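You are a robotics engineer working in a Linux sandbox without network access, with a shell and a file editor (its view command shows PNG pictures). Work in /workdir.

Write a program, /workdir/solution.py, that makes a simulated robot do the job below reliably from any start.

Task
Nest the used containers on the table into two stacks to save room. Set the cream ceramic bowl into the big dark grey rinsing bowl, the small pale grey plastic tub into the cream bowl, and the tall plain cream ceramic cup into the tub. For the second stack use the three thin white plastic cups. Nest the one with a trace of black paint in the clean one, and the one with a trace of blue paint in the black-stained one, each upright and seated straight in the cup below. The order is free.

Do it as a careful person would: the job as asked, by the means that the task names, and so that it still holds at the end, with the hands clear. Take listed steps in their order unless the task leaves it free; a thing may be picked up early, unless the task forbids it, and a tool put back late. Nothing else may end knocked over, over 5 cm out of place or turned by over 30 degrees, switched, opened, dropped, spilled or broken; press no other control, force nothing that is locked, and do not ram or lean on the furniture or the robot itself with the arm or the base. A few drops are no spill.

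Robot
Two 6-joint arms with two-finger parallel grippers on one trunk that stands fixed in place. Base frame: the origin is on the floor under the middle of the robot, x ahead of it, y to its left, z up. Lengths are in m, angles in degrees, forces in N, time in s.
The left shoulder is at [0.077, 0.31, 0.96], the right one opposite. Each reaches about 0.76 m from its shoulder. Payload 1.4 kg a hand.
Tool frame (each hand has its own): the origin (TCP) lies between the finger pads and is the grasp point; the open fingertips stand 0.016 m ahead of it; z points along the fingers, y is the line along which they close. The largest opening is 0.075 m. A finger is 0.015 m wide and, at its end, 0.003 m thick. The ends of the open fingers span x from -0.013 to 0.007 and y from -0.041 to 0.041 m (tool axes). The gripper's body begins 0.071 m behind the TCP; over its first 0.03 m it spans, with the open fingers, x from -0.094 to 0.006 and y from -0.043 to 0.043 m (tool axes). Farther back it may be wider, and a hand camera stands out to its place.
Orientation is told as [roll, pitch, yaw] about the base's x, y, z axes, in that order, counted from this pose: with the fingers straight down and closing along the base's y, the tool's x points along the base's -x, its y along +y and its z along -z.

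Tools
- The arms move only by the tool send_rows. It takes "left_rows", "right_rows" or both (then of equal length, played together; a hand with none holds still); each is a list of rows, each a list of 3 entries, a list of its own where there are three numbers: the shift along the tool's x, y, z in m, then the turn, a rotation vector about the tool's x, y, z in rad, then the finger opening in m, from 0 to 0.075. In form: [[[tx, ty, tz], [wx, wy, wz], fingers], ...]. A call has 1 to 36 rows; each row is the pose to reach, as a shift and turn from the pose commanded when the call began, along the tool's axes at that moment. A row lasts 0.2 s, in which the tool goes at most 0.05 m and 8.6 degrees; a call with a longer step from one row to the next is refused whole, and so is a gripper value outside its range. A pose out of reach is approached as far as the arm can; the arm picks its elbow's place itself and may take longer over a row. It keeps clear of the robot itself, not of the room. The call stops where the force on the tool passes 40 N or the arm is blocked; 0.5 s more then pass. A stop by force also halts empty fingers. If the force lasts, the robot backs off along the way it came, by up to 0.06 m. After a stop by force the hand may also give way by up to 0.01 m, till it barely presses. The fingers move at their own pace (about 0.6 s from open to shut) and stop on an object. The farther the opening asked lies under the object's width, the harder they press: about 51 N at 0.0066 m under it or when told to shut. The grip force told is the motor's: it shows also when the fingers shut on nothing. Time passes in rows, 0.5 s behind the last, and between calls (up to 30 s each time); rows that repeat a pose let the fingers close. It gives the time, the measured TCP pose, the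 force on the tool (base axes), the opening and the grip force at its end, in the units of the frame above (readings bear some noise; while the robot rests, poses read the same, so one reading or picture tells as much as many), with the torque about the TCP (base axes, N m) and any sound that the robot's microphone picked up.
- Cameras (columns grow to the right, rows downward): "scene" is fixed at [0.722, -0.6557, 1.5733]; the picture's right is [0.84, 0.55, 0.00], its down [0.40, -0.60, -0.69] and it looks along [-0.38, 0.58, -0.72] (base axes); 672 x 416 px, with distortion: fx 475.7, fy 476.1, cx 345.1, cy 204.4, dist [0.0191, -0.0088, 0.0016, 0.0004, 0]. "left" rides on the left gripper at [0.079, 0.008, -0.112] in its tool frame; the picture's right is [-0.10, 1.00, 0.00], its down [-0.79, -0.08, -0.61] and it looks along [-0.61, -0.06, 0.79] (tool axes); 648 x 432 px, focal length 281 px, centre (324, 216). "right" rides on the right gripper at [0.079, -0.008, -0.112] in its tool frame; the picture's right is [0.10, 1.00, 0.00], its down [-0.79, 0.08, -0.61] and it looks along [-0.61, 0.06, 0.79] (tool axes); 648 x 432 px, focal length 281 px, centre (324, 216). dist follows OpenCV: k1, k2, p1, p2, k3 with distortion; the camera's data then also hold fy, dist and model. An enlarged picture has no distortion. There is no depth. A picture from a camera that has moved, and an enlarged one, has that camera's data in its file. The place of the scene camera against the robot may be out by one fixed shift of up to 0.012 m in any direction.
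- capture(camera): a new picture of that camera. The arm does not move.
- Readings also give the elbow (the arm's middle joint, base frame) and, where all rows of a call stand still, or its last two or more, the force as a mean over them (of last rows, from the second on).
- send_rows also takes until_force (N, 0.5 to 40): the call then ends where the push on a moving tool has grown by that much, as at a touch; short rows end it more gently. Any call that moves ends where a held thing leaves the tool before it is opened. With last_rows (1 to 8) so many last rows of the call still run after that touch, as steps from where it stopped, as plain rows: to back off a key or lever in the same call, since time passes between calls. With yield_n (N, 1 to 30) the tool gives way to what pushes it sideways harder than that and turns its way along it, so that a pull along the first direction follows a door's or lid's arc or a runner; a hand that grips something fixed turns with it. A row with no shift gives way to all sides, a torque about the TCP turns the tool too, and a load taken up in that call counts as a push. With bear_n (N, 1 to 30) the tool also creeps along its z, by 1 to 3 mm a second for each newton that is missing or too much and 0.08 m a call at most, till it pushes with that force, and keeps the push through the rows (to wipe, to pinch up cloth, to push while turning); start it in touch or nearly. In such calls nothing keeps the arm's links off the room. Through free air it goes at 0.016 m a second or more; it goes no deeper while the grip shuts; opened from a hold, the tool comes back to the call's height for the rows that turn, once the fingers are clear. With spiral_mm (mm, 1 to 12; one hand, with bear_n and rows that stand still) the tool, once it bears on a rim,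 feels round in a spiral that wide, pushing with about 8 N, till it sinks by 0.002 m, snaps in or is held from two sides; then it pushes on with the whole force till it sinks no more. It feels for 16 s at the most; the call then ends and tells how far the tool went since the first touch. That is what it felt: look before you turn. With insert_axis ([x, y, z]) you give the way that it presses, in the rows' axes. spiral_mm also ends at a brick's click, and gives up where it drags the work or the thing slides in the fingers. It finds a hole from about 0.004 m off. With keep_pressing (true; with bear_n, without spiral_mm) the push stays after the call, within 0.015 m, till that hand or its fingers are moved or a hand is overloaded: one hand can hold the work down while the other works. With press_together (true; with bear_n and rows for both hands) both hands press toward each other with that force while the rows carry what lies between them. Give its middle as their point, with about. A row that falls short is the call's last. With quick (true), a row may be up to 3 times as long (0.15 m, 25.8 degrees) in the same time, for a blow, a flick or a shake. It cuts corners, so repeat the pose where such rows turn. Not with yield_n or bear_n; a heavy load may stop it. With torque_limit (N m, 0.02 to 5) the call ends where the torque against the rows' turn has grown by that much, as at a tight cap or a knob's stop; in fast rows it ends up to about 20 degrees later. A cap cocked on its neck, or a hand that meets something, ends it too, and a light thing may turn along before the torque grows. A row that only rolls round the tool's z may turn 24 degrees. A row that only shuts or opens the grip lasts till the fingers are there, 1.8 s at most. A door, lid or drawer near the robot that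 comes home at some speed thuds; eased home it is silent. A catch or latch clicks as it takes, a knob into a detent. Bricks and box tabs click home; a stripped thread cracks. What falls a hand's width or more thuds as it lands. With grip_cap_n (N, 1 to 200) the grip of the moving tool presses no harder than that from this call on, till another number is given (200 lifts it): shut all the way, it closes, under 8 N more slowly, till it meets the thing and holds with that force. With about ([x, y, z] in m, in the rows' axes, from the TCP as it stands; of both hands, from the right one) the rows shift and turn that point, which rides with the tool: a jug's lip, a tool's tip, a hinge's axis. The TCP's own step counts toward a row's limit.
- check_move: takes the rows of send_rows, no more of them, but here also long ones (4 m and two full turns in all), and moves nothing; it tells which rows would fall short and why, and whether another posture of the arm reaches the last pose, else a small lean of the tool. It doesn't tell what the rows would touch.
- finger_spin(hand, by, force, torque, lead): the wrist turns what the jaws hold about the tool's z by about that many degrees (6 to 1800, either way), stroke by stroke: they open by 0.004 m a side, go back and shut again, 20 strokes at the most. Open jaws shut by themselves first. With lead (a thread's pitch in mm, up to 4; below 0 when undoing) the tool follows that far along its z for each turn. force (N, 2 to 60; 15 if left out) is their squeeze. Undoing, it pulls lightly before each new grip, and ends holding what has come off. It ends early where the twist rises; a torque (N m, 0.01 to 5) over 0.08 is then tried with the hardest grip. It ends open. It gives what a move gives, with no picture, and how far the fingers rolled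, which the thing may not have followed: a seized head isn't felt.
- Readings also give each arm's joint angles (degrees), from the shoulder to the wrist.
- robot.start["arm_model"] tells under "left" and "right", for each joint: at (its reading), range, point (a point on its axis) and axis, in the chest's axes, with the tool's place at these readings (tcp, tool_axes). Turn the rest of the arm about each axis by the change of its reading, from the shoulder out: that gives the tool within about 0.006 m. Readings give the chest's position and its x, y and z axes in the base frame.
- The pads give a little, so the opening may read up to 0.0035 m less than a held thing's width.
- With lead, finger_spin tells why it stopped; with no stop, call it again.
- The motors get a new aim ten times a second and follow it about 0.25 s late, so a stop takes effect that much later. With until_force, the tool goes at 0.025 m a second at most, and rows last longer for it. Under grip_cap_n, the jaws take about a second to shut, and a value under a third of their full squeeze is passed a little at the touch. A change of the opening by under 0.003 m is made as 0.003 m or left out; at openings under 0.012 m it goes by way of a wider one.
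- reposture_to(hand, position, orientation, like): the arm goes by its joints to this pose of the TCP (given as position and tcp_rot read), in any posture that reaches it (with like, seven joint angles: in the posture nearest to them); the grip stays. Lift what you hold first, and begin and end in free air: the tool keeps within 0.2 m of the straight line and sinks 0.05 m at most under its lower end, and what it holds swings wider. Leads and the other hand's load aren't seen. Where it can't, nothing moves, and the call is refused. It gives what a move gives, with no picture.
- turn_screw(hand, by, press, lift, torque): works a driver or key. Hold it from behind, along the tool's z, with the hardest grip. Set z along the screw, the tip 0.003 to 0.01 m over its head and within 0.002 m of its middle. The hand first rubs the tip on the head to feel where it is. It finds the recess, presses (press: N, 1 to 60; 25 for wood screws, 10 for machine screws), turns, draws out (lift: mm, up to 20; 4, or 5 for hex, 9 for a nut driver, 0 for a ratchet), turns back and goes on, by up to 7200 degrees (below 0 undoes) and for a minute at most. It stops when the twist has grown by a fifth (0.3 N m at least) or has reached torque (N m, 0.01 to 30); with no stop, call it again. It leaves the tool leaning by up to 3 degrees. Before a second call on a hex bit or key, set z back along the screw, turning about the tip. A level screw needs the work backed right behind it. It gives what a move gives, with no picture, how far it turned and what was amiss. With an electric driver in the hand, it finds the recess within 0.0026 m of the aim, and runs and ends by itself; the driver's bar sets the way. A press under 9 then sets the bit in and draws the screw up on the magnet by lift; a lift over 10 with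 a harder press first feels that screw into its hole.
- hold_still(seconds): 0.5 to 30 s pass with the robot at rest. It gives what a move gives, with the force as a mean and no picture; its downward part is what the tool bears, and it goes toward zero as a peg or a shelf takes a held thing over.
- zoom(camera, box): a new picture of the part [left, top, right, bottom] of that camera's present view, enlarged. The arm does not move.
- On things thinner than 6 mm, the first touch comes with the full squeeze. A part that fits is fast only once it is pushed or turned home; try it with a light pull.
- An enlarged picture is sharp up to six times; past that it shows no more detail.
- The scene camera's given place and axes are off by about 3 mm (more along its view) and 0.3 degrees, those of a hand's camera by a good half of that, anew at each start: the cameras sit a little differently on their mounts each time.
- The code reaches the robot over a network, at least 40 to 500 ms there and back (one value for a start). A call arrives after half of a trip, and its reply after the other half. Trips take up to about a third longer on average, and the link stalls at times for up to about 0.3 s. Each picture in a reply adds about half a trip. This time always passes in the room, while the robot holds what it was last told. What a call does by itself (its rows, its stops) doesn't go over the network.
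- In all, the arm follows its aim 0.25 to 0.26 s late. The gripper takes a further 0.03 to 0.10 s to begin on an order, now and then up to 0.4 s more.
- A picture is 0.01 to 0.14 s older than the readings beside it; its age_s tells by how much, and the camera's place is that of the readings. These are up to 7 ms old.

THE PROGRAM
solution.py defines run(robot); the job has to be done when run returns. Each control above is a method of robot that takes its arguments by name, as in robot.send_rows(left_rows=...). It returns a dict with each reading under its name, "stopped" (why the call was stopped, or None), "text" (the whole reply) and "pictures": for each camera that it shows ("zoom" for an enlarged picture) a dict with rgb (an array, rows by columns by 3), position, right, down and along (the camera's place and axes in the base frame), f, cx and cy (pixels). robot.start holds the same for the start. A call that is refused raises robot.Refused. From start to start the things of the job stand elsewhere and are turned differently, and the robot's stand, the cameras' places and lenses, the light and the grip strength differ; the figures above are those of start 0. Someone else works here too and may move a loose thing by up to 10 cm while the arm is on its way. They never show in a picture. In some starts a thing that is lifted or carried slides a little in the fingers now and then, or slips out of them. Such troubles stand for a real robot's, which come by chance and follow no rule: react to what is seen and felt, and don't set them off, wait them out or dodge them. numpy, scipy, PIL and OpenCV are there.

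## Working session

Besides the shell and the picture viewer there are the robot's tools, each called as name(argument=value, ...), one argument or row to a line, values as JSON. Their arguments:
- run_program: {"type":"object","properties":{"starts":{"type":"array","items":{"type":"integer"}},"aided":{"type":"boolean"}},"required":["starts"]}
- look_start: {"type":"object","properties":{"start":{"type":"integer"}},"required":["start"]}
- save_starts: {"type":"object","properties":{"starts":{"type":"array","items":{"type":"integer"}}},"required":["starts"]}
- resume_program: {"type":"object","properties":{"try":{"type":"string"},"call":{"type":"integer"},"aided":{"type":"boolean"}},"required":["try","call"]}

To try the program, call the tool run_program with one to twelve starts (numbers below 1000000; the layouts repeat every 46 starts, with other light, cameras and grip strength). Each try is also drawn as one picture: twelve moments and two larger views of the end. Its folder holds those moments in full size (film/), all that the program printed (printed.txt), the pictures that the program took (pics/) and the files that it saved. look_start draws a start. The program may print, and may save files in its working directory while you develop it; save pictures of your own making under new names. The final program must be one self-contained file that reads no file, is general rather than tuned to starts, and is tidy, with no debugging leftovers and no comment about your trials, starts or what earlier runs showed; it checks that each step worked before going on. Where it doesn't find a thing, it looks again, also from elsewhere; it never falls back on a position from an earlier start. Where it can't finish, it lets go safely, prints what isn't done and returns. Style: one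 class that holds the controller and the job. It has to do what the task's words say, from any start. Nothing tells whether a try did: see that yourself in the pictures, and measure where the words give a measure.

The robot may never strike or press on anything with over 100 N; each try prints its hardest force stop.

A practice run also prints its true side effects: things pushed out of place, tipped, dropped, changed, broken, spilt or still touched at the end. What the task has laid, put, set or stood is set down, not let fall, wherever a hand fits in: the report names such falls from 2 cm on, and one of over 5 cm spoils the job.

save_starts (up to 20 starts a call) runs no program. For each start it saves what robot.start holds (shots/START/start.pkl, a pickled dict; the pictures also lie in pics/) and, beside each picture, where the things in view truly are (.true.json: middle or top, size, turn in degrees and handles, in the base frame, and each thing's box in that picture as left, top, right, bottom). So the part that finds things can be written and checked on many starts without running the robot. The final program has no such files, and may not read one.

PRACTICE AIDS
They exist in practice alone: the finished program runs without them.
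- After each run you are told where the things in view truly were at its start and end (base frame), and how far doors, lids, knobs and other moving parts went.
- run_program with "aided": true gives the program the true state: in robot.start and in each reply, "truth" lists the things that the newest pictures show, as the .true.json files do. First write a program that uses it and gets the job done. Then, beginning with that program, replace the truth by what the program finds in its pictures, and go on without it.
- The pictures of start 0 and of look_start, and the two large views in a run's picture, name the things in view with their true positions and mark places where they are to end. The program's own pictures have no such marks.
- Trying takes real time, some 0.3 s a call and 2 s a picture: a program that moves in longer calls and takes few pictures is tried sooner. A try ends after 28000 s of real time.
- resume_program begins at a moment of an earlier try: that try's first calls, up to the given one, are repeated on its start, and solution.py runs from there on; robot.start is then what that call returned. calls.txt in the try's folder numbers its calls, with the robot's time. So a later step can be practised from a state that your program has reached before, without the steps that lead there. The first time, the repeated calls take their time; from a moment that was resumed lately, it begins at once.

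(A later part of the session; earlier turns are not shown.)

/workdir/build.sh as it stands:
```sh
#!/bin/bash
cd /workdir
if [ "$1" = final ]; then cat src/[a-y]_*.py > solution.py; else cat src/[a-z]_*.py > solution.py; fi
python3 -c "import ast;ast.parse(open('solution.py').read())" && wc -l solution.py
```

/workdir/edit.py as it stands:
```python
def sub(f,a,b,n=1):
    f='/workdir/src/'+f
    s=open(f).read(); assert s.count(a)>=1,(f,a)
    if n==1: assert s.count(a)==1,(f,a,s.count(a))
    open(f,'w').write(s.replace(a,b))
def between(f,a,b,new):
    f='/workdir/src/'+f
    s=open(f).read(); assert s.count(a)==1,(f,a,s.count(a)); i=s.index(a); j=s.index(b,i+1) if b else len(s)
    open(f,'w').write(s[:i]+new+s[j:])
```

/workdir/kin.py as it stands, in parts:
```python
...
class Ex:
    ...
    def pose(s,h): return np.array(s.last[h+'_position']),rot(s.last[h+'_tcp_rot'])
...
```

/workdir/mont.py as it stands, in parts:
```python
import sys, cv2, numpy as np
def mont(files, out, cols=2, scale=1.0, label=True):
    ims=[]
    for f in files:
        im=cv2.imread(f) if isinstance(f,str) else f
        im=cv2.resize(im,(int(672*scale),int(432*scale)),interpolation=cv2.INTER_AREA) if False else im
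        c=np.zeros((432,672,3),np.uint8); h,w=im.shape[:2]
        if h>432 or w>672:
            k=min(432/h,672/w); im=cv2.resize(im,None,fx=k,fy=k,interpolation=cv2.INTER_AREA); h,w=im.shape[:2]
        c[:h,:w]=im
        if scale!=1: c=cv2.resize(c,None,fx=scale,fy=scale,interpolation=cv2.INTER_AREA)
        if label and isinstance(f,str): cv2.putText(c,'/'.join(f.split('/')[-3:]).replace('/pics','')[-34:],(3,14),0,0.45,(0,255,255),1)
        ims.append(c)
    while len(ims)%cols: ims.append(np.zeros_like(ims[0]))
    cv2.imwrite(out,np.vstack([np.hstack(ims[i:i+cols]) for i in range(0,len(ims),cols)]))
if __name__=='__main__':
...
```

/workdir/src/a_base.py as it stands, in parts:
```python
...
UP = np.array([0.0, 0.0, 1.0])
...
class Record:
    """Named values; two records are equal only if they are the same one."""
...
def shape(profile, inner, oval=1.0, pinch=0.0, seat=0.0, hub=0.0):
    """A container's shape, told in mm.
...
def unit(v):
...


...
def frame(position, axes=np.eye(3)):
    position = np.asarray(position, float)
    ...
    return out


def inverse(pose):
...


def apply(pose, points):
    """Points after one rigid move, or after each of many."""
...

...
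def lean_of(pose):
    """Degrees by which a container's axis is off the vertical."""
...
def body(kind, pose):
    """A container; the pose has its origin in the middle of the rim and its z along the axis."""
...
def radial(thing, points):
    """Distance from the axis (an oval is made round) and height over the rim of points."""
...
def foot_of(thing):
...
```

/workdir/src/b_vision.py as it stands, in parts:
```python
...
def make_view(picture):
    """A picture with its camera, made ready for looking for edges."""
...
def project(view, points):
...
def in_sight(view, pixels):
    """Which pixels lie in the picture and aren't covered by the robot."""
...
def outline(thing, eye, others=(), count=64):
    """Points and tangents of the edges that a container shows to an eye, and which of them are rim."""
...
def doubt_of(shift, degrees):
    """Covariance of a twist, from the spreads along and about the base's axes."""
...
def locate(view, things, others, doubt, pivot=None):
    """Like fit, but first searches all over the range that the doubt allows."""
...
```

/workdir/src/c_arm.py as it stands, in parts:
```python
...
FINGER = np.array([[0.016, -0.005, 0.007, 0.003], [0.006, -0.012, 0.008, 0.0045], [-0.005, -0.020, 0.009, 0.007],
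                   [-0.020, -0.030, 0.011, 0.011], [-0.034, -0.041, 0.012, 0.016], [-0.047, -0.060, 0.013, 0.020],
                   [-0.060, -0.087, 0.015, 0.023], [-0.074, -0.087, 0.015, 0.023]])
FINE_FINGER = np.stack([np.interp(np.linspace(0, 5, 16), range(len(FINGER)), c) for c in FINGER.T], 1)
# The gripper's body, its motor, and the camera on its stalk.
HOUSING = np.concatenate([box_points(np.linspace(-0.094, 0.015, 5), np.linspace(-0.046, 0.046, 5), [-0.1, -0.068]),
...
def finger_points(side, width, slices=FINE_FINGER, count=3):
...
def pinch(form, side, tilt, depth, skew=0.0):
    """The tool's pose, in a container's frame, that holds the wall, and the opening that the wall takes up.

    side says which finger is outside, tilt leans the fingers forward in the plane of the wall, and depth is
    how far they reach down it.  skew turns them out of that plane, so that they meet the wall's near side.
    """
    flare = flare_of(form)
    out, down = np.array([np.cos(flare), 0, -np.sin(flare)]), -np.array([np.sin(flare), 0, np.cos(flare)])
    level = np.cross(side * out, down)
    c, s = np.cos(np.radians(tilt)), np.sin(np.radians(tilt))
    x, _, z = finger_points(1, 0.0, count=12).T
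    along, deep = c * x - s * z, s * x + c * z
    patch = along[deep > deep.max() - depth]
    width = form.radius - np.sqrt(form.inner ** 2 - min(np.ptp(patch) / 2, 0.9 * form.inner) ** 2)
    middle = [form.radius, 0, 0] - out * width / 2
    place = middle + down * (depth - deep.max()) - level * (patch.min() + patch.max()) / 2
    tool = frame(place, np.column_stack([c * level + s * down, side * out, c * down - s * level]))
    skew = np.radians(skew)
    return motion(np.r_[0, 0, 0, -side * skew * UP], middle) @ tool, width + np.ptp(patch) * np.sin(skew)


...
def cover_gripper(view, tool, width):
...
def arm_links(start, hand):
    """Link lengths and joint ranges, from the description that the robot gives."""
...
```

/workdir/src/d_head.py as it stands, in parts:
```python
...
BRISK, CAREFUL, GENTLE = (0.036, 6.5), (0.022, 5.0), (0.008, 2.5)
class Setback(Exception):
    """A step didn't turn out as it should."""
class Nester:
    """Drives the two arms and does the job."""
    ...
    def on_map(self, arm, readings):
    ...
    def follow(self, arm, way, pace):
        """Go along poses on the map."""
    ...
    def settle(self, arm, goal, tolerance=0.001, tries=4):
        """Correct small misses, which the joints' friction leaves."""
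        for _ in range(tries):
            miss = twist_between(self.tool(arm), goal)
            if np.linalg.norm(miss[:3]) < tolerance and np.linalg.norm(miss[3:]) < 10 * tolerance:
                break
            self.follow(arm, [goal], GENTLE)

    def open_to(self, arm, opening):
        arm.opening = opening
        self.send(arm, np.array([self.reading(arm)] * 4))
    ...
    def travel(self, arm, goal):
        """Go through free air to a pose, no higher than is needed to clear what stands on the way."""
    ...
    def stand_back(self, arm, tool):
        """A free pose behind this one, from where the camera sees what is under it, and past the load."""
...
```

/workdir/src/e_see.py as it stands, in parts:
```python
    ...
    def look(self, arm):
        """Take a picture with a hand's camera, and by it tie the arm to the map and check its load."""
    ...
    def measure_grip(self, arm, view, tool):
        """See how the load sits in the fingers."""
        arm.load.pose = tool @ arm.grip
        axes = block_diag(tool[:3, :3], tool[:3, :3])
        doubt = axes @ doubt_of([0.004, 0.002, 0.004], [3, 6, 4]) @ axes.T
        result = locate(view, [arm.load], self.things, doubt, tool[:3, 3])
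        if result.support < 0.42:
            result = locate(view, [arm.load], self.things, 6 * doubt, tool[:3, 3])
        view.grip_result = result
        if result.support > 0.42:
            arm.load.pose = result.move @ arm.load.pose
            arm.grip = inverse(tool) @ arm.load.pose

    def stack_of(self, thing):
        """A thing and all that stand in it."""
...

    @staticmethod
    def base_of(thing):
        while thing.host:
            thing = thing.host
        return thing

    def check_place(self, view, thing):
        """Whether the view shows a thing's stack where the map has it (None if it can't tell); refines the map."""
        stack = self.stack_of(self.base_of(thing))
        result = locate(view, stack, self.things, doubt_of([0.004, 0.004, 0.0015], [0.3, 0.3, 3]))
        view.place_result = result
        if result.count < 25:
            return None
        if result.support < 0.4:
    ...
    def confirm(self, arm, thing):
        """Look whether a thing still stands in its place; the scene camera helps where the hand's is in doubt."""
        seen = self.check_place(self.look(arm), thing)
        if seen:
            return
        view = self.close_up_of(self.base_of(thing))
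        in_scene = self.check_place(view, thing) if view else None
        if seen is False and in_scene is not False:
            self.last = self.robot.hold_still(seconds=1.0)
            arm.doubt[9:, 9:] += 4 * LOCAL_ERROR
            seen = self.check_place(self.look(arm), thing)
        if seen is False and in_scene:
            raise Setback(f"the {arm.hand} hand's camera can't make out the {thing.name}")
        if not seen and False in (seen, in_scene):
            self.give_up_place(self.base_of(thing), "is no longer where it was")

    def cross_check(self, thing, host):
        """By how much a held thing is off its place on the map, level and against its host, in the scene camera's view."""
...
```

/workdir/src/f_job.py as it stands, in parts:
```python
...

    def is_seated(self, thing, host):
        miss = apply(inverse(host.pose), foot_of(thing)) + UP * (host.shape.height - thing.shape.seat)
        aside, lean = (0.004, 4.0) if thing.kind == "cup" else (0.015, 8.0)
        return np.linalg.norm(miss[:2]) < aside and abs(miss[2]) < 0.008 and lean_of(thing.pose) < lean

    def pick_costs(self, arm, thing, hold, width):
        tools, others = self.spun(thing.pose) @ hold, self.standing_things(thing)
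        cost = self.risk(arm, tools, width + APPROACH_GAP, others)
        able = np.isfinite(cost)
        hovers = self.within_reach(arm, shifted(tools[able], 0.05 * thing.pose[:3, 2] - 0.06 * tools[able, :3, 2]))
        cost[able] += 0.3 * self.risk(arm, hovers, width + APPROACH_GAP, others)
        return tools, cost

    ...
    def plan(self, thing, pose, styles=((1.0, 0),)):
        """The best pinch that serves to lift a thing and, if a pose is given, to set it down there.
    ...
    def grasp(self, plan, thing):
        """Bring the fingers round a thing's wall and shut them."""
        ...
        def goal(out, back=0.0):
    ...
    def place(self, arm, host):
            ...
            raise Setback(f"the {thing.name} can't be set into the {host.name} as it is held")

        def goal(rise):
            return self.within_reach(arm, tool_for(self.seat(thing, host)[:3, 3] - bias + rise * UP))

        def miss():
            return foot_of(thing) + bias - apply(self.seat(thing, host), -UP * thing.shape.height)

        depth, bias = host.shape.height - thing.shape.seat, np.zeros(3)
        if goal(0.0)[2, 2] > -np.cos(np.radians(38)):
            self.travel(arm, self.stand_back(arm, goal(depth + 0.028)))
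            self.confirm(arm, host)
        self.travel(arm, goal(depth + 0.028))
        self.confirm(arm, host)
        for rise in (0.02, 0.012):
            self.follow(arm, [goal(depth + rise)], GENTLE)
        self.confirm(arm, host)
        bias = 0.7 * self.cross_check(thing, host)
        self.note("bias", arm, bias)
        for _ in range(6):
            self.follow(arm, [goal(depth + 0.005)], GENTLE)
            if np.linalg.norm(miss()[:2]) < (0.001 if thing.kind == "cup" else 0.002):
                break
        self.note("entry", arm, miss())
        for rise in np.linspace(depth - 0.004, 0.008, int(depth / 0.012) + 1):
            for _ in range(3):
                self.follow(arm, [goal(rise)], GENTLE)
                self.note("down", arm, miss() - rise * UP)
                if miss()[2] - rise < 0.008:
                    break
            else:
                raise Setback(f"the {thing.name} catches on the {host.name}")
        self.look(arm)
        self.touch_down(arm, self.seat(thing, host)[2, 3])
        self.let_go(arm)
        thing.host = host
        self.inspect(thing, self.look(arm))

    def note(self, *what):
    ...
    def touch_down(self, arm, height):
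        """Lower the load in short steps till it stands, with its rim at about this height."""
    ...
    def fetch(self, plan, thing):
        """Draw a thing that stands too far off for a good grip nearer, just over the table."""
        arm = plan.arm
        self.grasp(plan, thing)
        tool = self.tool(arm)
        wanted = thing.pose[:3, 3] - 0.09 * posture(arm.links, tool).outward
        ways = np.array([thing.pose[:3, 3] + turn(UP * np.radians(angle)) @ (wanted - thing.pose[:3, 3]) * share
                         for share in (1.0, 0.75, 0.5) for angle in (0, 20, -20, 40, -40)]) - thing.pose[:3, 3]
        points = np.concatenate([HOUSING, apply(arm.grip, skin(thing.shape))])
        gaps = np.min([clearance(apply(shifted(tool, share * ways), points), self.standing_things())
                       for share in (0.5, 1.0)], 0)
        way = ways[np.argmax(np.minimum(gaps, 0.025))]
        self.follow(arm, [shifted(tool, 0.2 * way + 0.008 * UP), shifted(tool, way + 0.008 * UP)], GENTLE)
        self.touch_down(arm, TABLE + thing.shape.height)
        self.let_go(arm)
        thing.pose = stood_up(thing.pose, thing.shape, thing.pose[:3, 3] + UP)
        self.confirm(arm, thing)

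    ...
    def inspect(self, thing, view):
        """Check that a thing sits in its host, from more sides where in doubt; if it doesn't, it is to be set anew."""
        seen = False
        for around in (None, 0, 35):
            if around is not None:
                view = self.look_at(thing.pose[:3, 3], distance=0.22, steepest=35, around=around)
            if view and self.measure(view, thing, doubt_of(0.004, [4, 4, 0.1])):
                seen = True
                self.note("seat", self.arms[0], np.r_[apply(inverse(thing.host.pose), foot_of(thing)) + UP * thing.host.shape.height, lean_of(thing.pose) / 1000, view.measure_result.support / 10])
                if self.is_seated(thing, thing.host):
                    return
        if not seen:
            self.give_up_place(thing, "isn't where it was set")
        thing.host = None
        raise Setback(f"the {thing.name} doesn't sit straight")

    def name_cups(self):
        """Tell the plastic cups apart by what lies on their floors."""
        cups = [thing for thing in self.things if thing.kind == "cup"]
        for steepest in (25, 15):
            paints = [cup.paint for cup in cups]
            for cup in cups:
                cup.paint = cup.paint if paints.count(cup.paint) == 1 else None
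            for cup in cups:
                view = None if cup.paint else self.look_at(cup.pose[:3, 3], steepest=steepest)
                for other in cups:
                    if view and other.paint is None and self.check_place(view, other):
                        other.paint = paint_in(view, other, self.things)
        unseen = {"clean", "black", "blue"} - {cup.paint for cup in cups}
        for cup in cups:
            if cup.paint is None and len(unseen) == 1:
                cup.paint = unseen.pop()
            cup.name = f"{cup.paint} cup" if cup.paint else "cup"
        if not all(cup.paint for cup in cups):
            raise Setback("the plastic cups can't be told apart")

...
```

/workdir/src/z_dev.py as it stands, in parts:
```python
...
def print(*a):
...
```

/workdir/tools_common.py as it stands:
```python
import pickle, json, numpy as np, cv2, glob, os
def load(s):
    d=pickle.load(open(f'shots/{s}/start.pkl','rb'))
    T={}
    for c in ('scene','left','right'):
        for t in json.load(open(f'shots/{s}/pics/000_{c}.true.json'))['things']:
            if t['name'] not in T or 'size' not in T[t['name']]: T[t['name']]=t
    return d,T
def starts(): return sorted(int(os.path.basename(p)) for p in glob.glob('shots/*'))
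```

```bash
cd /workdir && cat > griptest2.py <<'EOF'
exec(open('/workdir/dev.py').read())
np.set_printoptions(precision=1)
ims=[]
for spec in sys.argv[1:]:
    run,calls=spec.split(':'); calls=[int(c) for c in calls.split(',')]
    L=pickle.load(open('runs/%s/log.pkl'%run,'rb'))
    for e in L:
        s=e['state']
        if e['call'] not in calls: continue
        view=make_view(e['picture']); reading=view.pose@inverse(s['mount'])
        n=Nester.__new__(Nester); arm=Record(links=arm_links(pickle.load(open('runs/%s/moves.pkl'%run,'rb'))[0],e['hand']),error=s['error'],seen_at=s['seen_at'])
        tool=n.on_map(arm,reading); view.pose=tool@s['mount']
        cover_gripper(view,tool,e['last'][e['hand']+'_width'])
        load=body('mug',tool@s['grip'])
        axes=block_diag(tool[:3,:3],tool[:3,:3])
        T=e['truth']['mug'][1]
        im=np.ascontiguousarray(view.rgb[:,:,::-1].astype(np.uint8))
        for d,col in ((doubt_of([0.004,0.002,0.004],[3,6,4]),(0,0,255)),(6*doubt_of([0.004,0.002,0.004],[3,6,4]),(255,0,0))):
            r=locate(view,[load],[],axes@d@axes.T,tool[:3,3])
            b=body('mug',r.move@load.pose)
            mid=apply(b.pose,-UP*b.shape.height/2)
            print(run,e['call'],'%.2f'%r.support,'mid-true (tool axes)',tool[:3,:3].T@(mid-np.array(T['centre']))*1000,'lean %.1f/%d'%(lean_of(b.pose),T['tilt']),'grip y %.1f'%(1000*(inverse(tool)@b.pose)[1,3]))
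            p,_,_=outline(b,view.pose[:3,3],[]); px=project(view,p); px=px[in_sight(view,px)]
            for x,y in px: cv2.circle(im,(int(round(x)),int(round(y))),1,col,-1)
        ims.append(im)
cv2.imwrite('pics/m.png',np.vstack([np.hstack(ims[i:i+2]) for i in range(0,len(ims),2)]))
EOF
python3 griptest2.py 018_start12:115,124 018_start13:109,118 016_start14:147,169
```

```text
018_start12 115 0.56 mid-true (tool axes) [  4.3  -0.7 -10. ] lean 3.2/2 grip y 24.6
018_start12 115 0.72 mid-true (tool axes) [-7.6 11.9  4.6] lean 2.4/2 grip y 36.6
018_start12 124 0.70 mid-true (tool axes) [-5.  -7.6  9.1] lean 1.7/2 grip y 30.7
018_start12 124 0.78 mid-true (tool axes) [-10.5  -1.7  16. ] lean 1.7/2 grip y 36.7
018_start13 109 0.58 mid-true (tool axes) [ 2.5 -9.6 -6.8] lean 5.7/6 grip y 27.6
018_start13 109 0.74 mid-true (tool axes) [-5.7 -0.3  3.1] lean 5.8/6 grip y 36.9
018_start13 118 0.59 mid-true (tool axes) [  0.7 -14.2  -7.5] lean 0.8/1 grip y 29.1
018_start13 118 0.73 mid-true (tool axes) [-6.7 -4.5  3.6] lean 1.4/1 grip y 38.4
016_start14 147 0.49 mid-true (tool axes) [  5.4  12.1 -10.9] lean 10.0/9 grip y -29.8
016_start14 147 0.70 mid-true (tool axes) [-2.4  4.8 -0.1] lean 9.6/9 grip y -37.4
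016_start14 169 0.54 mid-true (tool axes) [  6.7  -7.5 -16. ] lean 6.2/6 grip y 29.1
016_start14 169 0.70 mid-true (tool axes) [-1.8  0.4 -4.8] lean 5.4/6 grip y 37.5
```

View /workdir/pics/m.png

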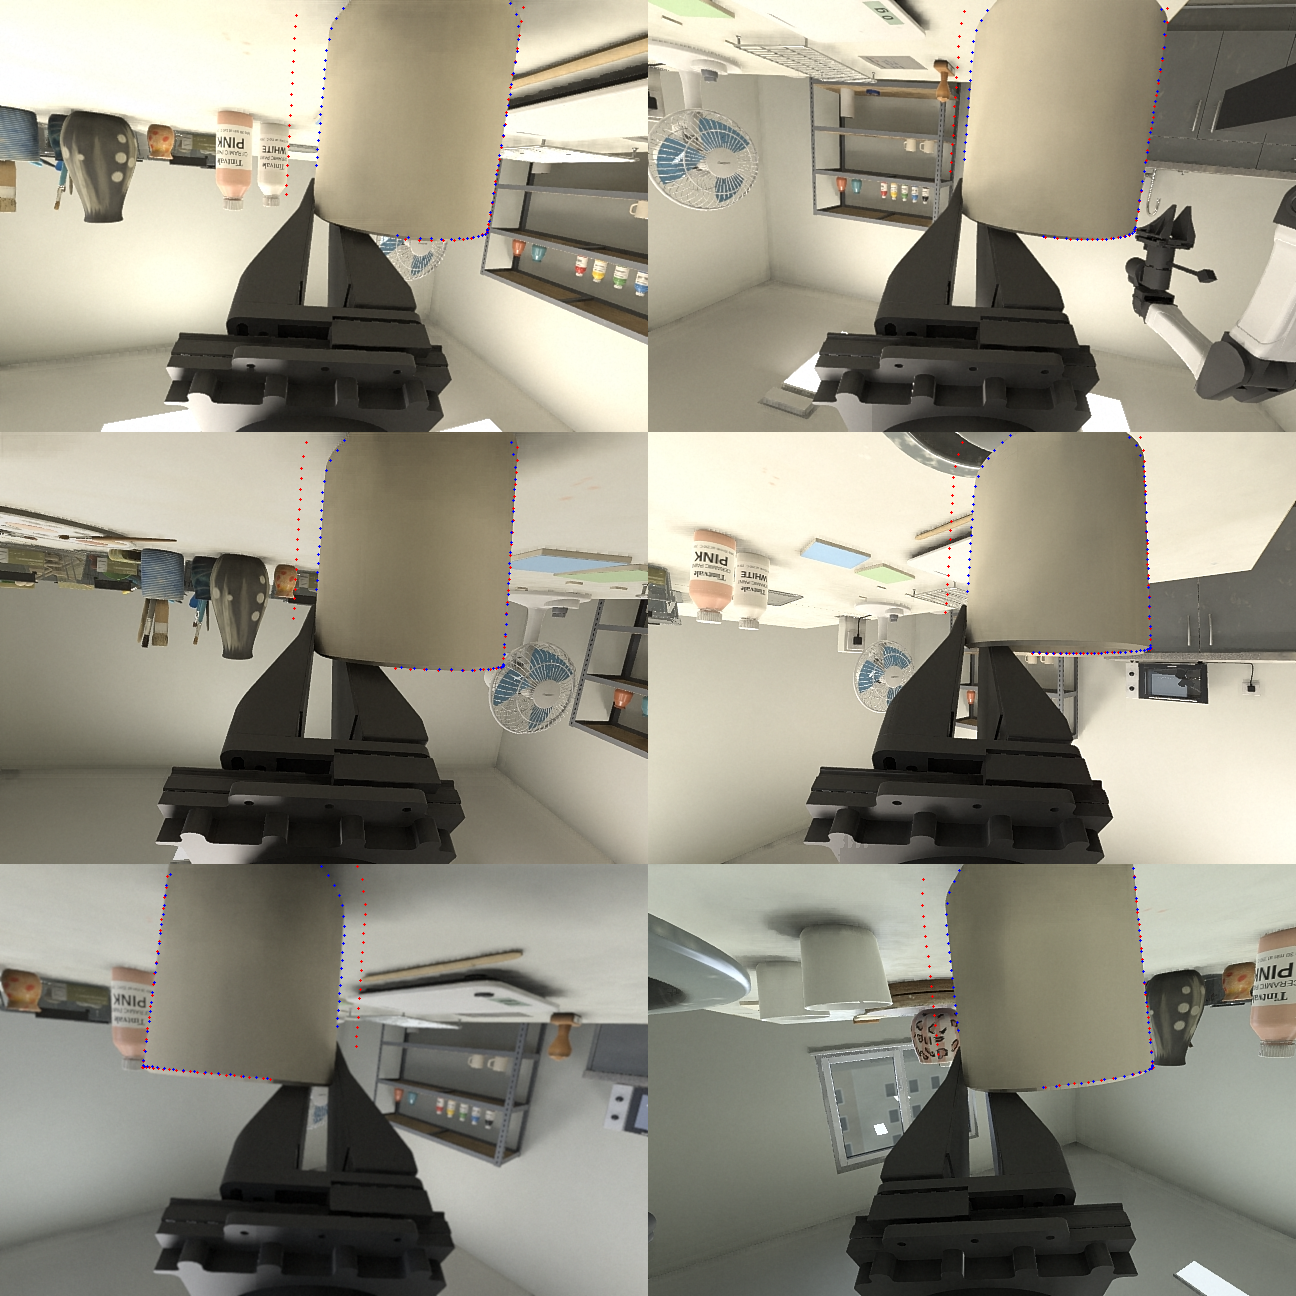

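```bash
cd /workdir && cat > griptest3.py <<'EOF'
exec(open('/workdir/dev.py').read())
np.set_printoptions(precision=1)
import re
kind=sys.argv[1]
for run in sorted(glob.glob('runs/01[1258]_*')+glob.glob('runs/016_*')):
    try: L=pickle.load(open(run+'/log.pkl','rb'))
    except Exception: continue
    was=None
    for e in L:
        s=e['state']
        first=s['load']==kind and was!=kind; was=s['load']
        if not first: continue
        view=make_view(e['picture']); tool=view.pose@inverse(s['mount']); w=e['last'][e['hand']+'_width']
        cover_gripper(view,tool,w)
        load=body(kind.split()[-1],tool@s['grip'])
        axes=block_diag(tool[:3,:3],tool[:3,:3])
        r=max((locate(view,[load],[],axes@d@axes.T,tool[:3,3]) for d in (doubt_of([0.004,0.002,0.004],[3,6,4]),6*doubt_of([0.004,0.002,0.004],[3,6,4]),doubt_of([0.008,0.005,0.01],[4,12,6]))),key=lambda r:r.support)
        out=[]
        for g in (s['grip'],inverse(tool)@r.move@load.pose):
            up=g[:3,2]; fwd=unit(np.cross(up,[0,1,0])); fwd*=np.sign(fwd@[-1,0,1])
            tip=np.array([0.007,0,0.016])-g[:3,3]
            rear=np.array([0.011,0,-0.02])-g[:3,3]
            out.append('tilt %2.0f y %5.1f tip fwd %5.1f deep %5.1f | z-20: fwd %5.1f deep %5.1f'%(np.degrees(np.arctan2(-up[0],-up[2])),abs(g[1,3])*1000,tip@fwd*1000,-tip@up*1000,rear@fwd*1000,-rear@up*1000))
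        print('%-14s w%4.1f %.2f'%(run[5:],w*1000,r.support),'  =>  '.join(out))
EOF
python3 griptest3.py mug | sort -k5 -n; python3 griptest3.py tub | sort -k5 -n | tail -8
```

```text
011_start2     w 9.0 0.70 tilt 55 y  35.9 tip fwd  16.6 deep  22.7 | z-20: fwd -15.2 deep   5.4  =>  tilt 56 y  39.6 tip fwd  10.5 deep  23.9 | z-20: fwd -21.5 deep   6.9
011_start6     w 8.0 0.77 tilt 50 y  36.7 tip fwd  11.4 deep  22.3 | z-20: fwd -18.9 deep   2.3  =>  tilt 49 y  37.5 tip fwd   9.4 deep  21.9 | z-20: fwd -20.5 deep   1.5
011_start7     w 9.3 0.73 tilt 50 y  36.7 tip fwd  11.6 deep  27.2 | z-20: fwd -18.5 deep   7.0  =>  tilt 50 y  35.0 tip fwd  10.2 deep  26.0 | z-20: fwd -19.8 deep   5.7
012_start6     w 6.8 0.61 tilt 30 y  38.1 tip fwd   1.8 deep  23.6 | z-20: fwd -19.6 deep  -5.6  =>  tilt 31 y  37.4 tip fwd  -0.9 deep  23.0 | z-20: fwd -22.8 deep  -5.8
012_start6     w 8.4 0.74 tilt 50 y  36.7 tip fwd  10.9 deep  24.5 | z-20: fwd -19.2 deep   4.3  =>  tilt 50 y  37.2 tip fwd  10.3 deep  23.0 | z-20: fwd -19.9 deep   3.1
012_start6     w 8.7 0.80 tilt 55 y  35.9 tip fwd  17.2 deep  20.3 | z-20: fwd -14.7 deep   3.1  =>  tilt 54 y  37.0 tip fwd  11.4 deep  20.4 | z-20: fwd -20.2 deep   2.7
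012_start8     w 7.0 0.51 tilt 29 y  38.1 tip fwd  -1.8 deep  25.3 | z-20: fwd -22.8 deep  -4.2  =>  tilt 30 y  42.5 tip fwd  -8.9 deep  22.2 | z-20: fwd -30.2 deep  -7.1
012_start8     w 8.6 0.78 tilt 55 y  35.9 tip fwd  14.4 deep  21.6 | z-20: fwd -17.5 deep   4.3  =>  tilt 53 y  38.8 tip fwd  10.7 deep  21.4 | z-20: fwd -20.6 deep   3.1
015_start3     w 8.5 0.71 tilt 50 y  36.7 tip fwd  10.5 deep  26.4 | z-20: fwd -19.7 deep   6.5  =>  tilt 52 y  37.9 tip fwd   7.0 deep  26.2 | z-20: fwd -24.0 deep   7.4
015_start9     w 9.4 0.82 tilt 66 y  29.7 tip fwd   7.1 deep  16.3 | z-20: fwd -27.4 deep   5.2  =>  tilt 63 y  37.4 tip fwd  13.5 deep  18.4 | z-20: fwd -20.3 deep   5.4
016_start14    w 8.4 0.71 tilt 66 y  29.7 tip fwd  30.1 deep  20.2 | z-20: fwd  -4.3 deep   8.9  =>  tilt 51 y  37.1 tip fwd   8.8 deep  23.0 | z-20: fwd -21.9 deep   3.7
016_start14    w 8.4 0.76 tilt 56 y  35.9 tip fwd  19.5 deep  18.8 | z-20: fwd -12.5 deep   1.9  =>  tilt 54 y  38.9 tip fwd   7.1 deep  19.2 | z-20: fwd -24.4 deep   1.2
016_start14    w 9.2 0.72 tilt 66 y  29.7 tip fwd  28.4 deep  19.4 | z-20: fwd  -6.1 deep   8.4  =>  tilt 58 y  37.5 tip fwd   8.1 deep  20.9 | z-20: fwd -24.6 deep   5.3
016_start17    w 9.0 0.73 tilt 50 y  36.7 tip fwd   9.8 deep  30.0 | z-20: fwd -20.2 deep   9.7  =>  tilt 47 y  36.0 tip fwd   9.9 deep  29.7 | z-20: fwd -19.0 deep   7.9
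016_start18    w 6.6 0.71 tilt 50 y  36.7 tip fwd  11.2 deep  26.2 | z-20: fwd -18.9 deep   6.0  =>  tilt 47 y  40.0 tip fwd   4.7 deep  19.7 | z-20: fwd -24.5 deep  -1.7
016_start4     w 6.7 0.69 tilt 41 y  37.5 tip fwd   7.8 deep  20.8 | z-20: fwd -18.6 deep  -3.9  =>  tilt 41 y  39.6 tip fwd   2.3 deep  20.9 | z-20: fwd -24.5 deep  -3.5
018_start11    w 8.2 0.74 tilt 49 y  36.7 tip fwd  10.4 deep  28.2 | z-20: fwd -19.5 deep   7.9  =>  tilt 48 y  36.2 tip fwd   6.3 deep  26.7 | z-20: fwd -23.0 deep   5.5
018_start12    w 8.6 0.73 tilt 65 y  29.7 tip fwd  26.5 deep  18.2 | z-20: fwd  -7.9 deep   6.6  =>  tilt 63 y  36.6 tip fwd   8.0 deep  18.1 | z-20: fwd -25.9 deep   5.5
018_start13    w 9.7 0.74 tilt 66 y  29.7 tip fwd  31.1 deep  16.8 | z-20: fwd  -3.5 deep   6.1  =>  tilt 57 y  37.2 tip fwd  14.8 deep  22.8 | z-20: fwd -17.6 deep   6.6
018_start15    w 9.0 0.71 tilt 55 y  35.9 tip fwd  15.2 deep  22.9 | z-20: fwd -16.7 deep   5.7  =>  tilt 55 y  37.1 tip fwd   9.9 deep  24.3 | z-20: fwd -22.0 deep   7.2
011_start1     w10.4 0.84 tilt 60 y  34.0 tip fwd  20.4 deep  20.9 | z-20: fwd -12.8 deep   6.5  =>  tilt 59 y  33.8 tip fwd  14.4 deep  22.4 | z-20: fwd -18.5 deep   7.2
015_start10    w10.2 0.77 tilt 64 y  29.7 tip fwd  25.1 deep  25.3 | z-20: fwd  -9.1 deep  13.3  =>  tilt 57 y  34.4 tip fwd  13.9 deep  25.3 | z-20: fwd -18.5 deep   9.2
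015_start5     w10.5 0.72 tilt 66 y  29.7 tip fwd  27.4 deep  21.1 | z-20: fwd  -7.0 deep   9.8  =>  tilt 61 y  34.9 tip fwd  14.1 deep  23.6 | z-20: fwd -19.3 deep   9.4
012_start9     w10.1 0.78 tilt 72 y  29.3 tip fwd  20.4 deep  12.9 | z-20: fwd -15.0 deep   5.6  =>  tilt 67 y  35.3 tip fwd  15.0 deep  16.5 | z-20: fwd -19.7 deep   6.0
016_start14    w 4.2 0.66 tilt 30 y  47.7 tip fwd   3.4 deep  22.6 | z-20: fwd -18.1 deep  -6.4  =>  tilt 31 y  46.2 tip fwd  -4.3 deep  24.9 | z-20: fwd -26.4 deep  -3.6
016_start17    w 3.6 0.64 tilt 41 y  47.4 tip fwd   5.6 deep  21.0 | z-20: fwd -20.8 deep  -3.6  =>  tilt 41 y  45.0 tip fwd   5.0 deep  22.8 | z-20: fwd -21.7 deep  -1.6
016_start18    w 4.2 0.65 tilt 20 y  47.9 tip fwd  -4.9 deep  25.0 | z-20: fwd -20.7 deep  -7.3  =>  tilt 20 y  46.7 tip fwd  -5.6 deep  25.5 | z-20: fwd -21.7 deep  -6.8
016_start4     w 4.5 0.65 tilt 20 y  47.9 tip fwd  -2.2 deep  21.4 | z-20: fwd -18.2 deep -10.9  =>  tilt 21 y  46.6 tip fwd  -4.9 deep  23.5 | z-20: fwd -21.4 deep  -8.6
018_start11    w 3.1 0.61 tilt 20 y  47.9 tip fwd  -3.7 deep  23.8 | z-20: fwd -19.8 deep  -8.5  =>  tilt 20 y  45.5 tip fwd  -5.6 deep  23.9 | z-20: fwd -21.9 deep  -8.3
018_start12    w 3.8 0.58 tilt 20 y  47.9 tip fwd  -5.0 deep  24.5 | z-20: fwd -20.9 deep  -7.9  =>  tilt 20 y  44.9 tip fwd  -7.2 deep  24.7 | z-20: fwd -23.3 deep  -7.7
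018_start13    w 3.1 0.62 tilt 20 y  47.9 tip fwd  -4.6 deep  22.8 | z-20: fwd -20.5 deep  -9.5  =>  tilt 21 y  45.7 tip fwd  -6.1 deep  22.9 | z-20: fwd -22.5 deep  -9.2
018_start15    w 2.6 0.63 tilt 30 y  47.7 tip fwd  -0.3 deep  23.4 | z-20: fwd -21.5 deep  -5.7  =>  tilt 28 y  46.8 tip fwd  -1.6 deep  23.2 | z-20: fwd -22.0 deep  -6.6
```

```bash
cd /workdir && cat edit.py && python3 - <<'EOF'
from edit import *
sub('c_arm.py','''    x, _, z = finger_points(1, 0.0, count=12).T
    along, deep = c * x - s * z, s * x + c * z
    patch = along[deep > deep.max() - depth]
    width = form.radius - np.sqrt(form.inner ** 2 - min(np.ptp(patch) / 2, 0.9 * form.inner) ** 2)
    middle = [form.radius, 0, 0] - out * width / 2
    place = middle + down * (depth - deep.max()) - level * (patch.min() + patch.max()) / 2
''','''    x, _, z = np.minimum(finger_points(1, 0.0, count=12), [FINGER[0, 2], 1, 1]).T
    along, deep = c * x - s * z, s * x + c * z
    depth = min(depth, LONGEST_BITE * c / max(s, 0.1))
    patch = along[deep > deep.max() - depth]
    width = form.radius - np.sqrt(form.inner ** 2 - (np.ptp(patch) / 2) ** 2)
    middle = [form.radius, 0, 0] - out * width / 2
    place = middle + down * (depth - deep.max()) - level * ((patch.min() + patch.max()) / 2 - 0.002)
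''')
sub('c_arm.py','''# The gripper's body, its motor''','''# Flat fingers that span more of a round wall than this squeeze it out as they shut.
LONGEST_BITE = 0.039
# The gripper's body, its motor''')
between('e_see.py','''        doubt = axes @ doubt_of([0.004, 0.002, 0.004], [3, 6, 4]) @ axes.T''','''        view.grip_result''','''        doubt = axes @ doubt_of([0.004, 0.002, 0.004], [3, 6, 4]) @ axes.T
        near, far = (locate(view, [arm.load], self.things, scale * doubt, tool[:3, 3]) for scale in (1, 6))
        result = far if far.support > near.support + 0.08 else near
''')
EOF
grep -n "grip_result" -B6 -A5 src/e_see.py
```

```text
def sub(f,a,b,n=1):
    f='/workdir/src/'+f
    s=open(f).read(); assert s.count(a)>=1,(f,a)
    if n==1: assert s.count(a)==1,(f,a,s.count(a))
    open(f,'w').write(s.replace(a,b))
def between(f,a,b,new):
    f='/workdir/src/'+f
    s=open(f).read(); assert s.count(a)==1,(f,a,s.count(a)); i=s.index(a); j=s.index(b,i+1) if b else len(s)
    open(f,'w').write(s[:i]+new+s[j:])
63-        """See how the load sits in the fingers."""
64-        arm.load.pose = tool @ arm.grip
65-        axes = block_diag(tool[:3, :3], tool[:3, :3])
66-        doubt = axes @ doubt_of([0.004, 0.002, 0.004], [3, 6, 4]) @ axes.T
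67-        near, far = (locate(view, [arm.load], self.things, scale * doubt, tool[:3, 3]) for scale in (1, 6))
68-        result = far if far.support > near.support + 0.08 else near
69:        view.grip_result = result
70-        if result.support > 0.42:
71-            arm.load.pose = result.move @ arm.load.pose
72-            arm.grip = inverse(tool) @ arm.load.pose
73-
74-    def stack_of(self, thing):
```

```bash
cd /workdir && python3 - <<'EOF'
from edit import *
sub('e_see.py','far.support > near.support + 0.08 else','far.support > max(near.support + 0.08, 0.47) else')
between('f_job.py','''        depth, bias = host.shape.height - thing.shape.seat, np.zeros(3)''','''        self.look(arm)
        self.touch_down(arm, self.seat''','''        depth, bias = host.shape.height - thing.shape.seat, np.zeros(3)
        if not self.is_inside(thing, host):
            if goal(0.0)[2, 2] > -np.cos(np.radians(38)):
                self.travel(arm, self.stand_back(arm, goal(depth + 0.028)))
                self.confirm(arm, host)
            self.travel(arm, goal(depth + 0.028))
            self.confirm(arm, host)
            for rise in (0.02, 0.012):
                self.follow(arm, [goal(depth + rise)], GENTLE)
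            self.confirm(arm, host)
            bias = 0.7 * self.cross_check(thing, host)
        self.note("bias", arm, bias)
        step, play = (0.004, 0.0015) if thing.kind == "cup" else (0.008, 0.003)
        for rise in np.arange(0.008, max(min(depth + 0.004 + step, miss()[2]), 0.009), step)[::-1]:
            for _ in range(4):
                self.follow(arm, [goal(rise)], GENTLE)
                self.note("down", arm, miss() - rise * UP)
                if np.linalg.norm(miss()[:2]) < play and miss()[2] - rise < 0.005:
                    break
            if miss()[2] - rise > 0.008:
                raise Setback(f"the {thing.name} catches on the {host.name}")
''')
between('f_job.py','''    def is_seated(self''','''    def pick_costs''','''    @staticmethod
    def is_inside(thing, host):
        """Whether a thing's foot is in the mouth of a host."""
        off_axis, height = radial(host, foot_of(thing))
        return off_axis < 0.4 * host.shape.radius and height < -0.005

    def is_seated(self, thing, host):
        """Whether a thing stands upright in its host, and as deep as it goes."""
        miss = apply(inverse(host.pose), foot_of(thing)) + UP * (host.shape.height - thing.shape.seat)
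        height, lean = (0.006, 4.0) if thing.kind == "cup" else (0.008, 8.0)
        return np.linalg.norm(miss[:2]) < 0.015 and abs(miss[2]) < height and lean_of(thing.pose) < lean

''')
sub('f_job.py','''                if self.is_seated(thing, thing.host):
                    return
''','''                if self.is_seated(thing, thing.host):
                    return self.line_up(thing)
''')
sub('f_job.py','''    def name_cups(self):''','''    def line_up(self, thing):
        """Nested cups share their axis, so the top one tells where the light ones under it have been dragged."""
        if thing.kind == "cup":
            for cup in self.stack_of(self.base_of(thing)):
                cup.pose = frame([*foot_of(thing)[:2], cup.pose[2, 3]])

    def name_cups(self):''')
sub('f_job.py','''            self.grasp(plan, thing)
            self.rise(plan.arm, 0.035)
''','''            self.grasp(plan, thing)
            self.rise(plan.arm, 0.01 if self.is_inside(thing, host) else 0.035)
''')
sub('d_head.py','''        self.follow(arm, [goal], GENTLE)
        if goal[2, 3] - self.tool(arm)[2, 3] > 0.008:
            self.follow(arm, [goal], GENTLE)
''','''        for _ in range(3):
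            self.follow(arm, [goal], GENTLE)
            if goal[2, 3] - self.tool(arm)[2, 3] < min(0.008, height / 2):
                break
''')
EOF
./build.sh; cat offline_plan.py | head -40; timeout 550 python3 offline_plan.py 0 0 a 2>&1 | tail -30
```

```text
1685 solution.py
exec(open('/workdir/dev.py').read())
class Fake:
    def __init__(s,d): s.start=d
ROLE={'blank bowl':'bowl','grey rinsing bowl':'basin','shard tub':'tub','blank cup':'mug','black paint cup':'black cup','mixing cup':'clean cup','blue paint cup':'blue cup'}
f=lambda p:'NONE' if np.isinf(p.cost) else '%s%d %s%.1f'%(p.arm.hand[0],p.choice[2],p.style if p.style!=(1,0) else '',p.cost)
j4=float(sys.argv[1]); off=float(sys.argv[2])/1000; order=JOB if sys.argv[3]=='a' else JOB[2:]+JOB[:2]
for s in (list(map(int,sys.argv[4:])) or starts()):
    d,T=load(s); n=Nester(Fake(d)); B={ROLE[k]:v for k,v in true_bodies(T).items()}; n.things=list(B.values()); n.lost=[]
    for a in n.arms: a.error[3]=np.radians(j4); a.error[6]=0.00367*j4+off
    for b in B.values(): b.pose=shifted(b.pose,np.array([off,0,0]))
    out=[]; t0=time.time()
    for g,h in order:
        p=n.plan(B[g],n.seat(B[g],B[h]))
        out.append('%s:%s'%(g[:4],f(p)))
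        if p.cost>5: out[-1]+=' @%s FETCH '%np.round(B[g].pose[:2,3],2)+f(n.plan(B[g],None,list(product((1.0, 0.7, 0.5), (0, 15, 30, 45)))))
        B[g].pose=n.seat(B[g],B[h]); B[g].host=B[h]
    print(s,' | '.join(out),round(time.time()-t0,1),flush=True)
0 bowl:l20 1.2 | tub:l20 0.2 | mug:r55 1.7 | blac:r20 0.0 | blue:r20 0.0 1.7
1 bowl:l20 1.2 | tub:l20 0.2 | mug:r55 1.9 | blac:r20 0.0 | blue:r20 0.0 1.9
2 bowl:l20 1.3 | tub:l20 0.2 | mug:r50 1.5 | blac:r20 0.0 | blue:r20 0.0 1.7
3 bowl:l20 1.3 | tub:l20 0.2 | mug:r50 1.2 | blac:r20 0.0 | blue:r20 0.1 1.7
4 bowl:l20 1.2 | tub:l20 0.2 | mug:r40 0.6 | blac:r20 0.0 | blue:r20 0.0 1.8
5 bowl:l20 1.2 | tub:l20 0.2 | mug:r60 3.5 | blac:r20 0.0 | blue:r20 0.0 1.8
6 bowl:l20 1.3 | tub:l60 8.1 @[0.76 0.16] FETCH l55 (0.7, 15)5.1 | mug:r50 1.2 | blac:r20 0.0 | blue:r20 0.0 6.7
7 bowl:l20 1.2 | tub:l20 0.2 | mug:r70 4.8 | blac:r20 0.0 | blue:r20 0.0 1.7
8 bowl:l30 1.8 | tub:l60 8.0 @[0.76 0.16] FETCH l60 (0.7, 15)4.9 | mug:r50 1.1 | blac:r20 0.0 | blue:r20 0.0 6.0
9 bowl:l20 1.2 | tub:l20 0.2 | mug:r65 2.5 | blac:r30 0.1 | blue:r30 0.1 1.9
10 bowl:l20 1.2 | tub:l20 0.3 | mug:r65 3.7 | blac:r20 0.0 | blue:r20 0.0 1.6
11 bowl:r20 1.2 | tub:r20 0.2 | mug:r50 1.1 | blac:r20 0.0 | blue:r20 0.0 1.7
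12 bowl:l20 1.2 | tub:l20 0.2 | mug:r60 2.4 | blac:r20 0.0 | blue:r20 0.0 1.6
13 bowl:l20 1.2 | tub:l20 0.2 | mug:r65 2.5 | blac:r20 0.0 | blue:r20 0.0 1.5
14 bowl:l20 1.2 | tub:l30 0.3 | mug:r60 3.6 | blac:r30 0.4 | blue:r40 0.5 2.0
15 bowl:l20 1.2 | tub:l30 0.3 | mug:r50 1.2 | blac:r20 0.0 | blue:r20 0.0 1.5
16 bowl:l20 1.2 | tub:l20 0.2 | mug:r40 0.6 | blac:r20 0.0 | blue:r20 0.0 1.5
17 bowl:l30 1.6 | tub:l40 0.7 | mug:r50 1.5 | blac:r20 0.0 | blue:r20 0.0 1.6
18 bowl:l20 1.2 | tub:l20 0.2 | mug:r50 1.2 | blac:r20 0.0 | blue:r20 0.0 1.7
19 bowl:l20 1.3 | tub:l30 0.3 | mug:r60 2.7 | blac:r20 0.0 | blue:r20 0.0 1.7
```

run_program(
  starts=[13,14,16,19,53],
  aided=true,
)

```text
start 13: the program ran to its end; ended at 292 s after 222 calls; force stops 0; side effects: none; picture: runs/019_start13/film.png
truly, at the start (base frame, m): blank bowl middle [0.358, 0.383, 0.778], turned 64.0 degrees; grey rinsing bowl middle [0.424, 0.069, 0.782], turned -169.0 degrees; shard tub middle [0.53, 0.35, 0.78], turned -90.0 degrees; blank cup middle [0.722, -0.054, 0.795], turned 18.0 degrees; black paint cup middle [0.329, -0.157, 0.778], turned 84.0 degrees; mixing cup middle [0.474, -0.117, 0.778], turned 67.0 degrees; blue paint cup middle [0.459, -0.226, 0.778], turned 160.0 degrees; kitchen scale tare button middle [0.618, 0.319, 0.769], slid to -0.0 (shut 0.0, open 0.002); wooden stirring stick middle [0.65, 0.26, 0.754], turned 0.0 degrees
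truly, at the end (base frame, m): blank bowl middle [0.422, 0.066, 0.785], turned 12.0 degrees; grey rinsing bowl middle [0.424, 0.066, 0.782], turned -169.0 degrees; shard tub middle [0.424, 0.066, 0.803], turned -127.0 degrees; blank cup middle [0.424, 0.066, 0.821], turned 49.0 degrees; black paint cup middle [0.475, -0.116, 0.809], turned 86.0 degrees; mixing cup middle [0.475, -0.116, 0.778], turned 66.0 degrees; blue paint cup middle [0.475, -0.116, 0.841], turned -180.0 degrees; blank tile middle [0.4, -0.5, 0.754], turned -90.0 degrees; blank tile middle [0.4, -0.63, 0.754], turned -90.0 degrees
truly, parts that move: kitchen scale tare button slides from 0 (shut) to 2 (open) mm: -0 at the start, -0 to -0 on the way, -0 at the end; lilac turntable turns from 0 (shut) to 360 (open) degrees: -0 at the start, -0 to -0 on the way, -0 at the end
END [('mug', 2.0), ('bowl', 2.5), ('tub', 2.4), ('black', 0.0), ('blue', 0.0)] truth [('bowl', 2), ('tub', 2), ('mug', 2)]
END t291 calls 222 cpu 36

start 14: the program ran to its end; ended at 404 s after 244 calls; force stops 0; side effects: none; picture: runs/019_start14/film.png
truly, at the start (base frame, m): blank bowl middle [0.439, 0.343, 0.778], turned 51.0 degrees; grey rinsing bowl middle [0.504, 0.055, 0.782], turned 105.0 degrees; shard tub middle [0.63, 0.25, 0.78], turned -90.0 degrees; blank cup middle [0.704, -0.024, 0.795], turned -173.0 degrees; black paint cup middle [0.434, -0.166, 0.778], turned -104.0 degrees; mixing cup middle [0.623, -0.136, 0.778], turned -9.0 degrees; blue paint cup middle [0.571, -0.249, 0.778], turned 81.0 degrees
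truly, at the end (base frame, m): blank bowl middle [0.508, 0.054, 0.788], turned 22.0 degrees; grey rinsing bowl middle [0.507, 0.055, 0.782], turned 104.0 degrees; shard tub middle [0.508, 0.056, 0.805], turned -115.0 degrees; blank cup middle [0.507, 0.056, 0.824], turned -157.0 degrees; black paint cup middle [0.627, -0.135, 0.809], turned -130.0 degrees; mixing cup middle [0.627, -0.135, 0.778], turned -8.0 degrees; blue paint cup middle [0.627, -0.135, 0.841], turned 96.0 degrees
truly, parts that move: lilac turntable turns from 0 (shut) to 360 (open) degrees: -0 at the start, -0 to -0 on the way, -0 at the end; kitchen scale tare button slides from 0 (shut) to 2 (open) mm: -0 at the start, -0 to -0 on the way, -0 at the end
END [('black', 0.0), ('mug', 3.2), ('bowl', 1.6), ('tub', 3.4), ('blue', 0.0)] truth [('bowl', 3), ('tub', 3), ('mug', 3), ('blue', 1)]
END t402 calls 244 cpu 39

start 16: the program ran to its end; ended at 332 s after 263 calls; force stops 1, the hardest at 40 N; side effects: none; picture: runs/019_start16/film.png
truly, at the start (base frame, m): blank bowl middle [0.474, 0.343, 0.778], turned 1.0 degrees; grey rinsing bowl middle [0.487, 0.036, 0.782], turned 3.0 degrees; shard tub middle [0.58, 0.2, 0.78], turned -90.0 degrees; blank cup middle [0.645, -0.165, 0.795], turned -155.0 degrees; black paint cup middle [0.426, -0.313, 0.778], turned 127.0 degrees; mixing cup middle [0.523, -0.176, 0.778], turned 153.0 degrees; blue paint cup middle [0.554, -0.281, 0.778], turned -46.0 degrees
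truly, at the end (base frame, m): blank bowl middle [0.486, 0.035, 0.785], turned -48.0 degrees; grey rinsing bowl middle [0.487, 0.036, 0.782], turned 4.0 degrees; shard tub middle [0.488, 0.035, 0.802], turned -109.0 degrees; blank cup middle [0.487, 0.036, 0.821], turned -131.0 degrees; black paint cup middle [0.524, -0.171, 0.809], turned 134.0 degrees; mixing cup middle [0.524, -0.171, 0.778], turned 152.0 degrees; blue paint cup middle [0.524, -0.171, 0.841], turned -27.0 degrees; blank tile middle [0.45, -0.65, 0.754], turned -90.0 degrees
truly, parts that move: lilac turntable turns from 0 (shut) to 360 (open) degrees: -0 at the start, -0 to -0 on the way, -0 at the end; kitchen scale tare button slides from 0 (shut) to 2 (open) mm: -0 at the start, -0 to -0 on the way, -0 at the end
  regain c27 ['mug'] [ 643. -153.  837.] lean 1
Setback: the bowl is no longer where it was.
  at c39 t51
  regain c42 ['bowl'] [554. 357. 805.] lean 0
Setback: the right hand was stopped in row 2 (right hand): the force on the tool passed its limit at 40 N (the readings are from after the stop); the commanded pose is now the measured one.
  at c235 t299
END [('blue', 0.0), ('black', 0.0), ('tub', 2.4), ('mug', 2.9), ('bowl', 1.9)] truth [('bowl', 1), ('tub', 3), ('mug', 3)]
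END t331 calls 263 cpu 42

start 19: the program ran to its end; ended at 314 s after 233 calls; force stops 0; side effects: none; picture: runs/019_start19/film.png
truly, at the start (base frame, m): blank bowl middle [0.388, 0.143, 0.778], turned 92.0 degrees; grey rinsing bowl middle [0.475, -0.098, 0.782], turned -168.0 degrees; shard tub middle [0.58, 0.1, 0.78], turned -90.0 degrees; blank cup middle [0.755, -0.201, 0.795], turned -111.0 degrees; black paint cup middle [0.386, -0.428, 0.778], turned 111.0 degrees; mixing cup middle [0.571, -0.278, 0.778], turned -73.0 degrees; blue paint cup middle [0.533, -0.379, 0.778], turned 167.0 degrees; rubber stamp middle [0.67, 0.38, 0.789], turned -90.0 degrees
truly, at the end (base frame, m): blank bowl middle [0.475, -0.097, 0.79], turned 106.0 degrees; grey rinsing bowl middle [0.475, -0.096, 0.782], turned -167.0 degrees; shard tub middle [0.48, -0.095, 0.807], turned -90.0 degrees; blank cup middle [0.479, -0.095, 0.826], turned -65.0 degrees; black paint cup middle [0.575, -0.276, 0.809], turned 142.0 degrees; mixing cup middle [0.575, -0.276, 0.778], turned -71.0 degrees; blue paint cup middle [0.575, -0.276, 0.841], turned 150.0 degrees
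truly, parts that move: lilac turntable turns from 0 (shut) to 360 (open) degrees: -0 at the start, -0 to -0 on the way, -0 at the end; kitchen scale tare button slides from 0 (shut) to 2 (open) mm: -0 at the start, -0 to -0 on the way, -0 at the end
END [('mug', 3.1), ('bowl', 3.5), ('tub', 2.4), ('black', 0.0), ('blue', 0.0)] truth [('bowl', 4), ('tub', 3), ('mug', 3)]
END t314 calls 233 cpu 36

start 53: the program ran to its end; ended at 302 s after 202 calls; force stops 0; side effects: none; picture: runs/019_start53/film.png
truly, at the start (base frame, m): blank bowl middle [0.396, 0.242, 0.778], turned -28.0 degrees; grey rinsing bowl middle [0.408, -0.073, 0.782], turned -105.0 degrees; shard tub middle [0.58, 0.1, 0.78], turned -90.0 degrees; blank cup middle [0.79, -0.234, 0.795], turned -85.0 degrees; black paint cup middle [0.362, -0.402, 0.778], turned -5.0 degrees; mixing cup middle [0.542, -0.268, 0.778], turned 18.0 degrees; blue paint cup middle [0.495, -0.44, 0.778], turned 175.0 degrees
truly, at the end (base frame, m): blank bowl middle [0.406, -0.079, 0.788], turned -74.0 degrees; grey rinsing bowl middle [0.407, -0.074, 0.782], turned -105.0 degrees; shard tub middle [0.407, -0.077, 0.805], turned -123.0 degrees; blank cup middle [0.407, -0.078, 0.824], turned -52.0 degrees; black paint cup middle [0.362, -0.402, 0.778], turned -5.0 degrees; mixing cup middle [0.543, -0.267, 0.778], turned 17.0 degrees; blue paint cup middle [0.543, -0.267, 0.809], turned -167.0 degrees
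truly, parts that move: lilac turntable turns from 0 (shut) to 360 (open) degrees: -0 at the start, -0 to -0 on the way, -0 at the end; kitchen scale tare button slides from 0 (shut) to 2 (open) mm: -0 at the start, -0 to -0 on the way, -0 at the end
Setback: the tub is no longer where it was.
  at c72 t115
  regain c78 ['tub'] [548. 158. 810.] lean 0
Not done: the blue cup isn't in the black cup.
END [('bowl', 1.4), ('mug', 2.4), ('black', 0.0), ('tub', 0.4)] truth [('bowl', 2), ('tub', 2), ('mug', 2), ('blue', 1)]
END t301 calls 202 cpu 32
```

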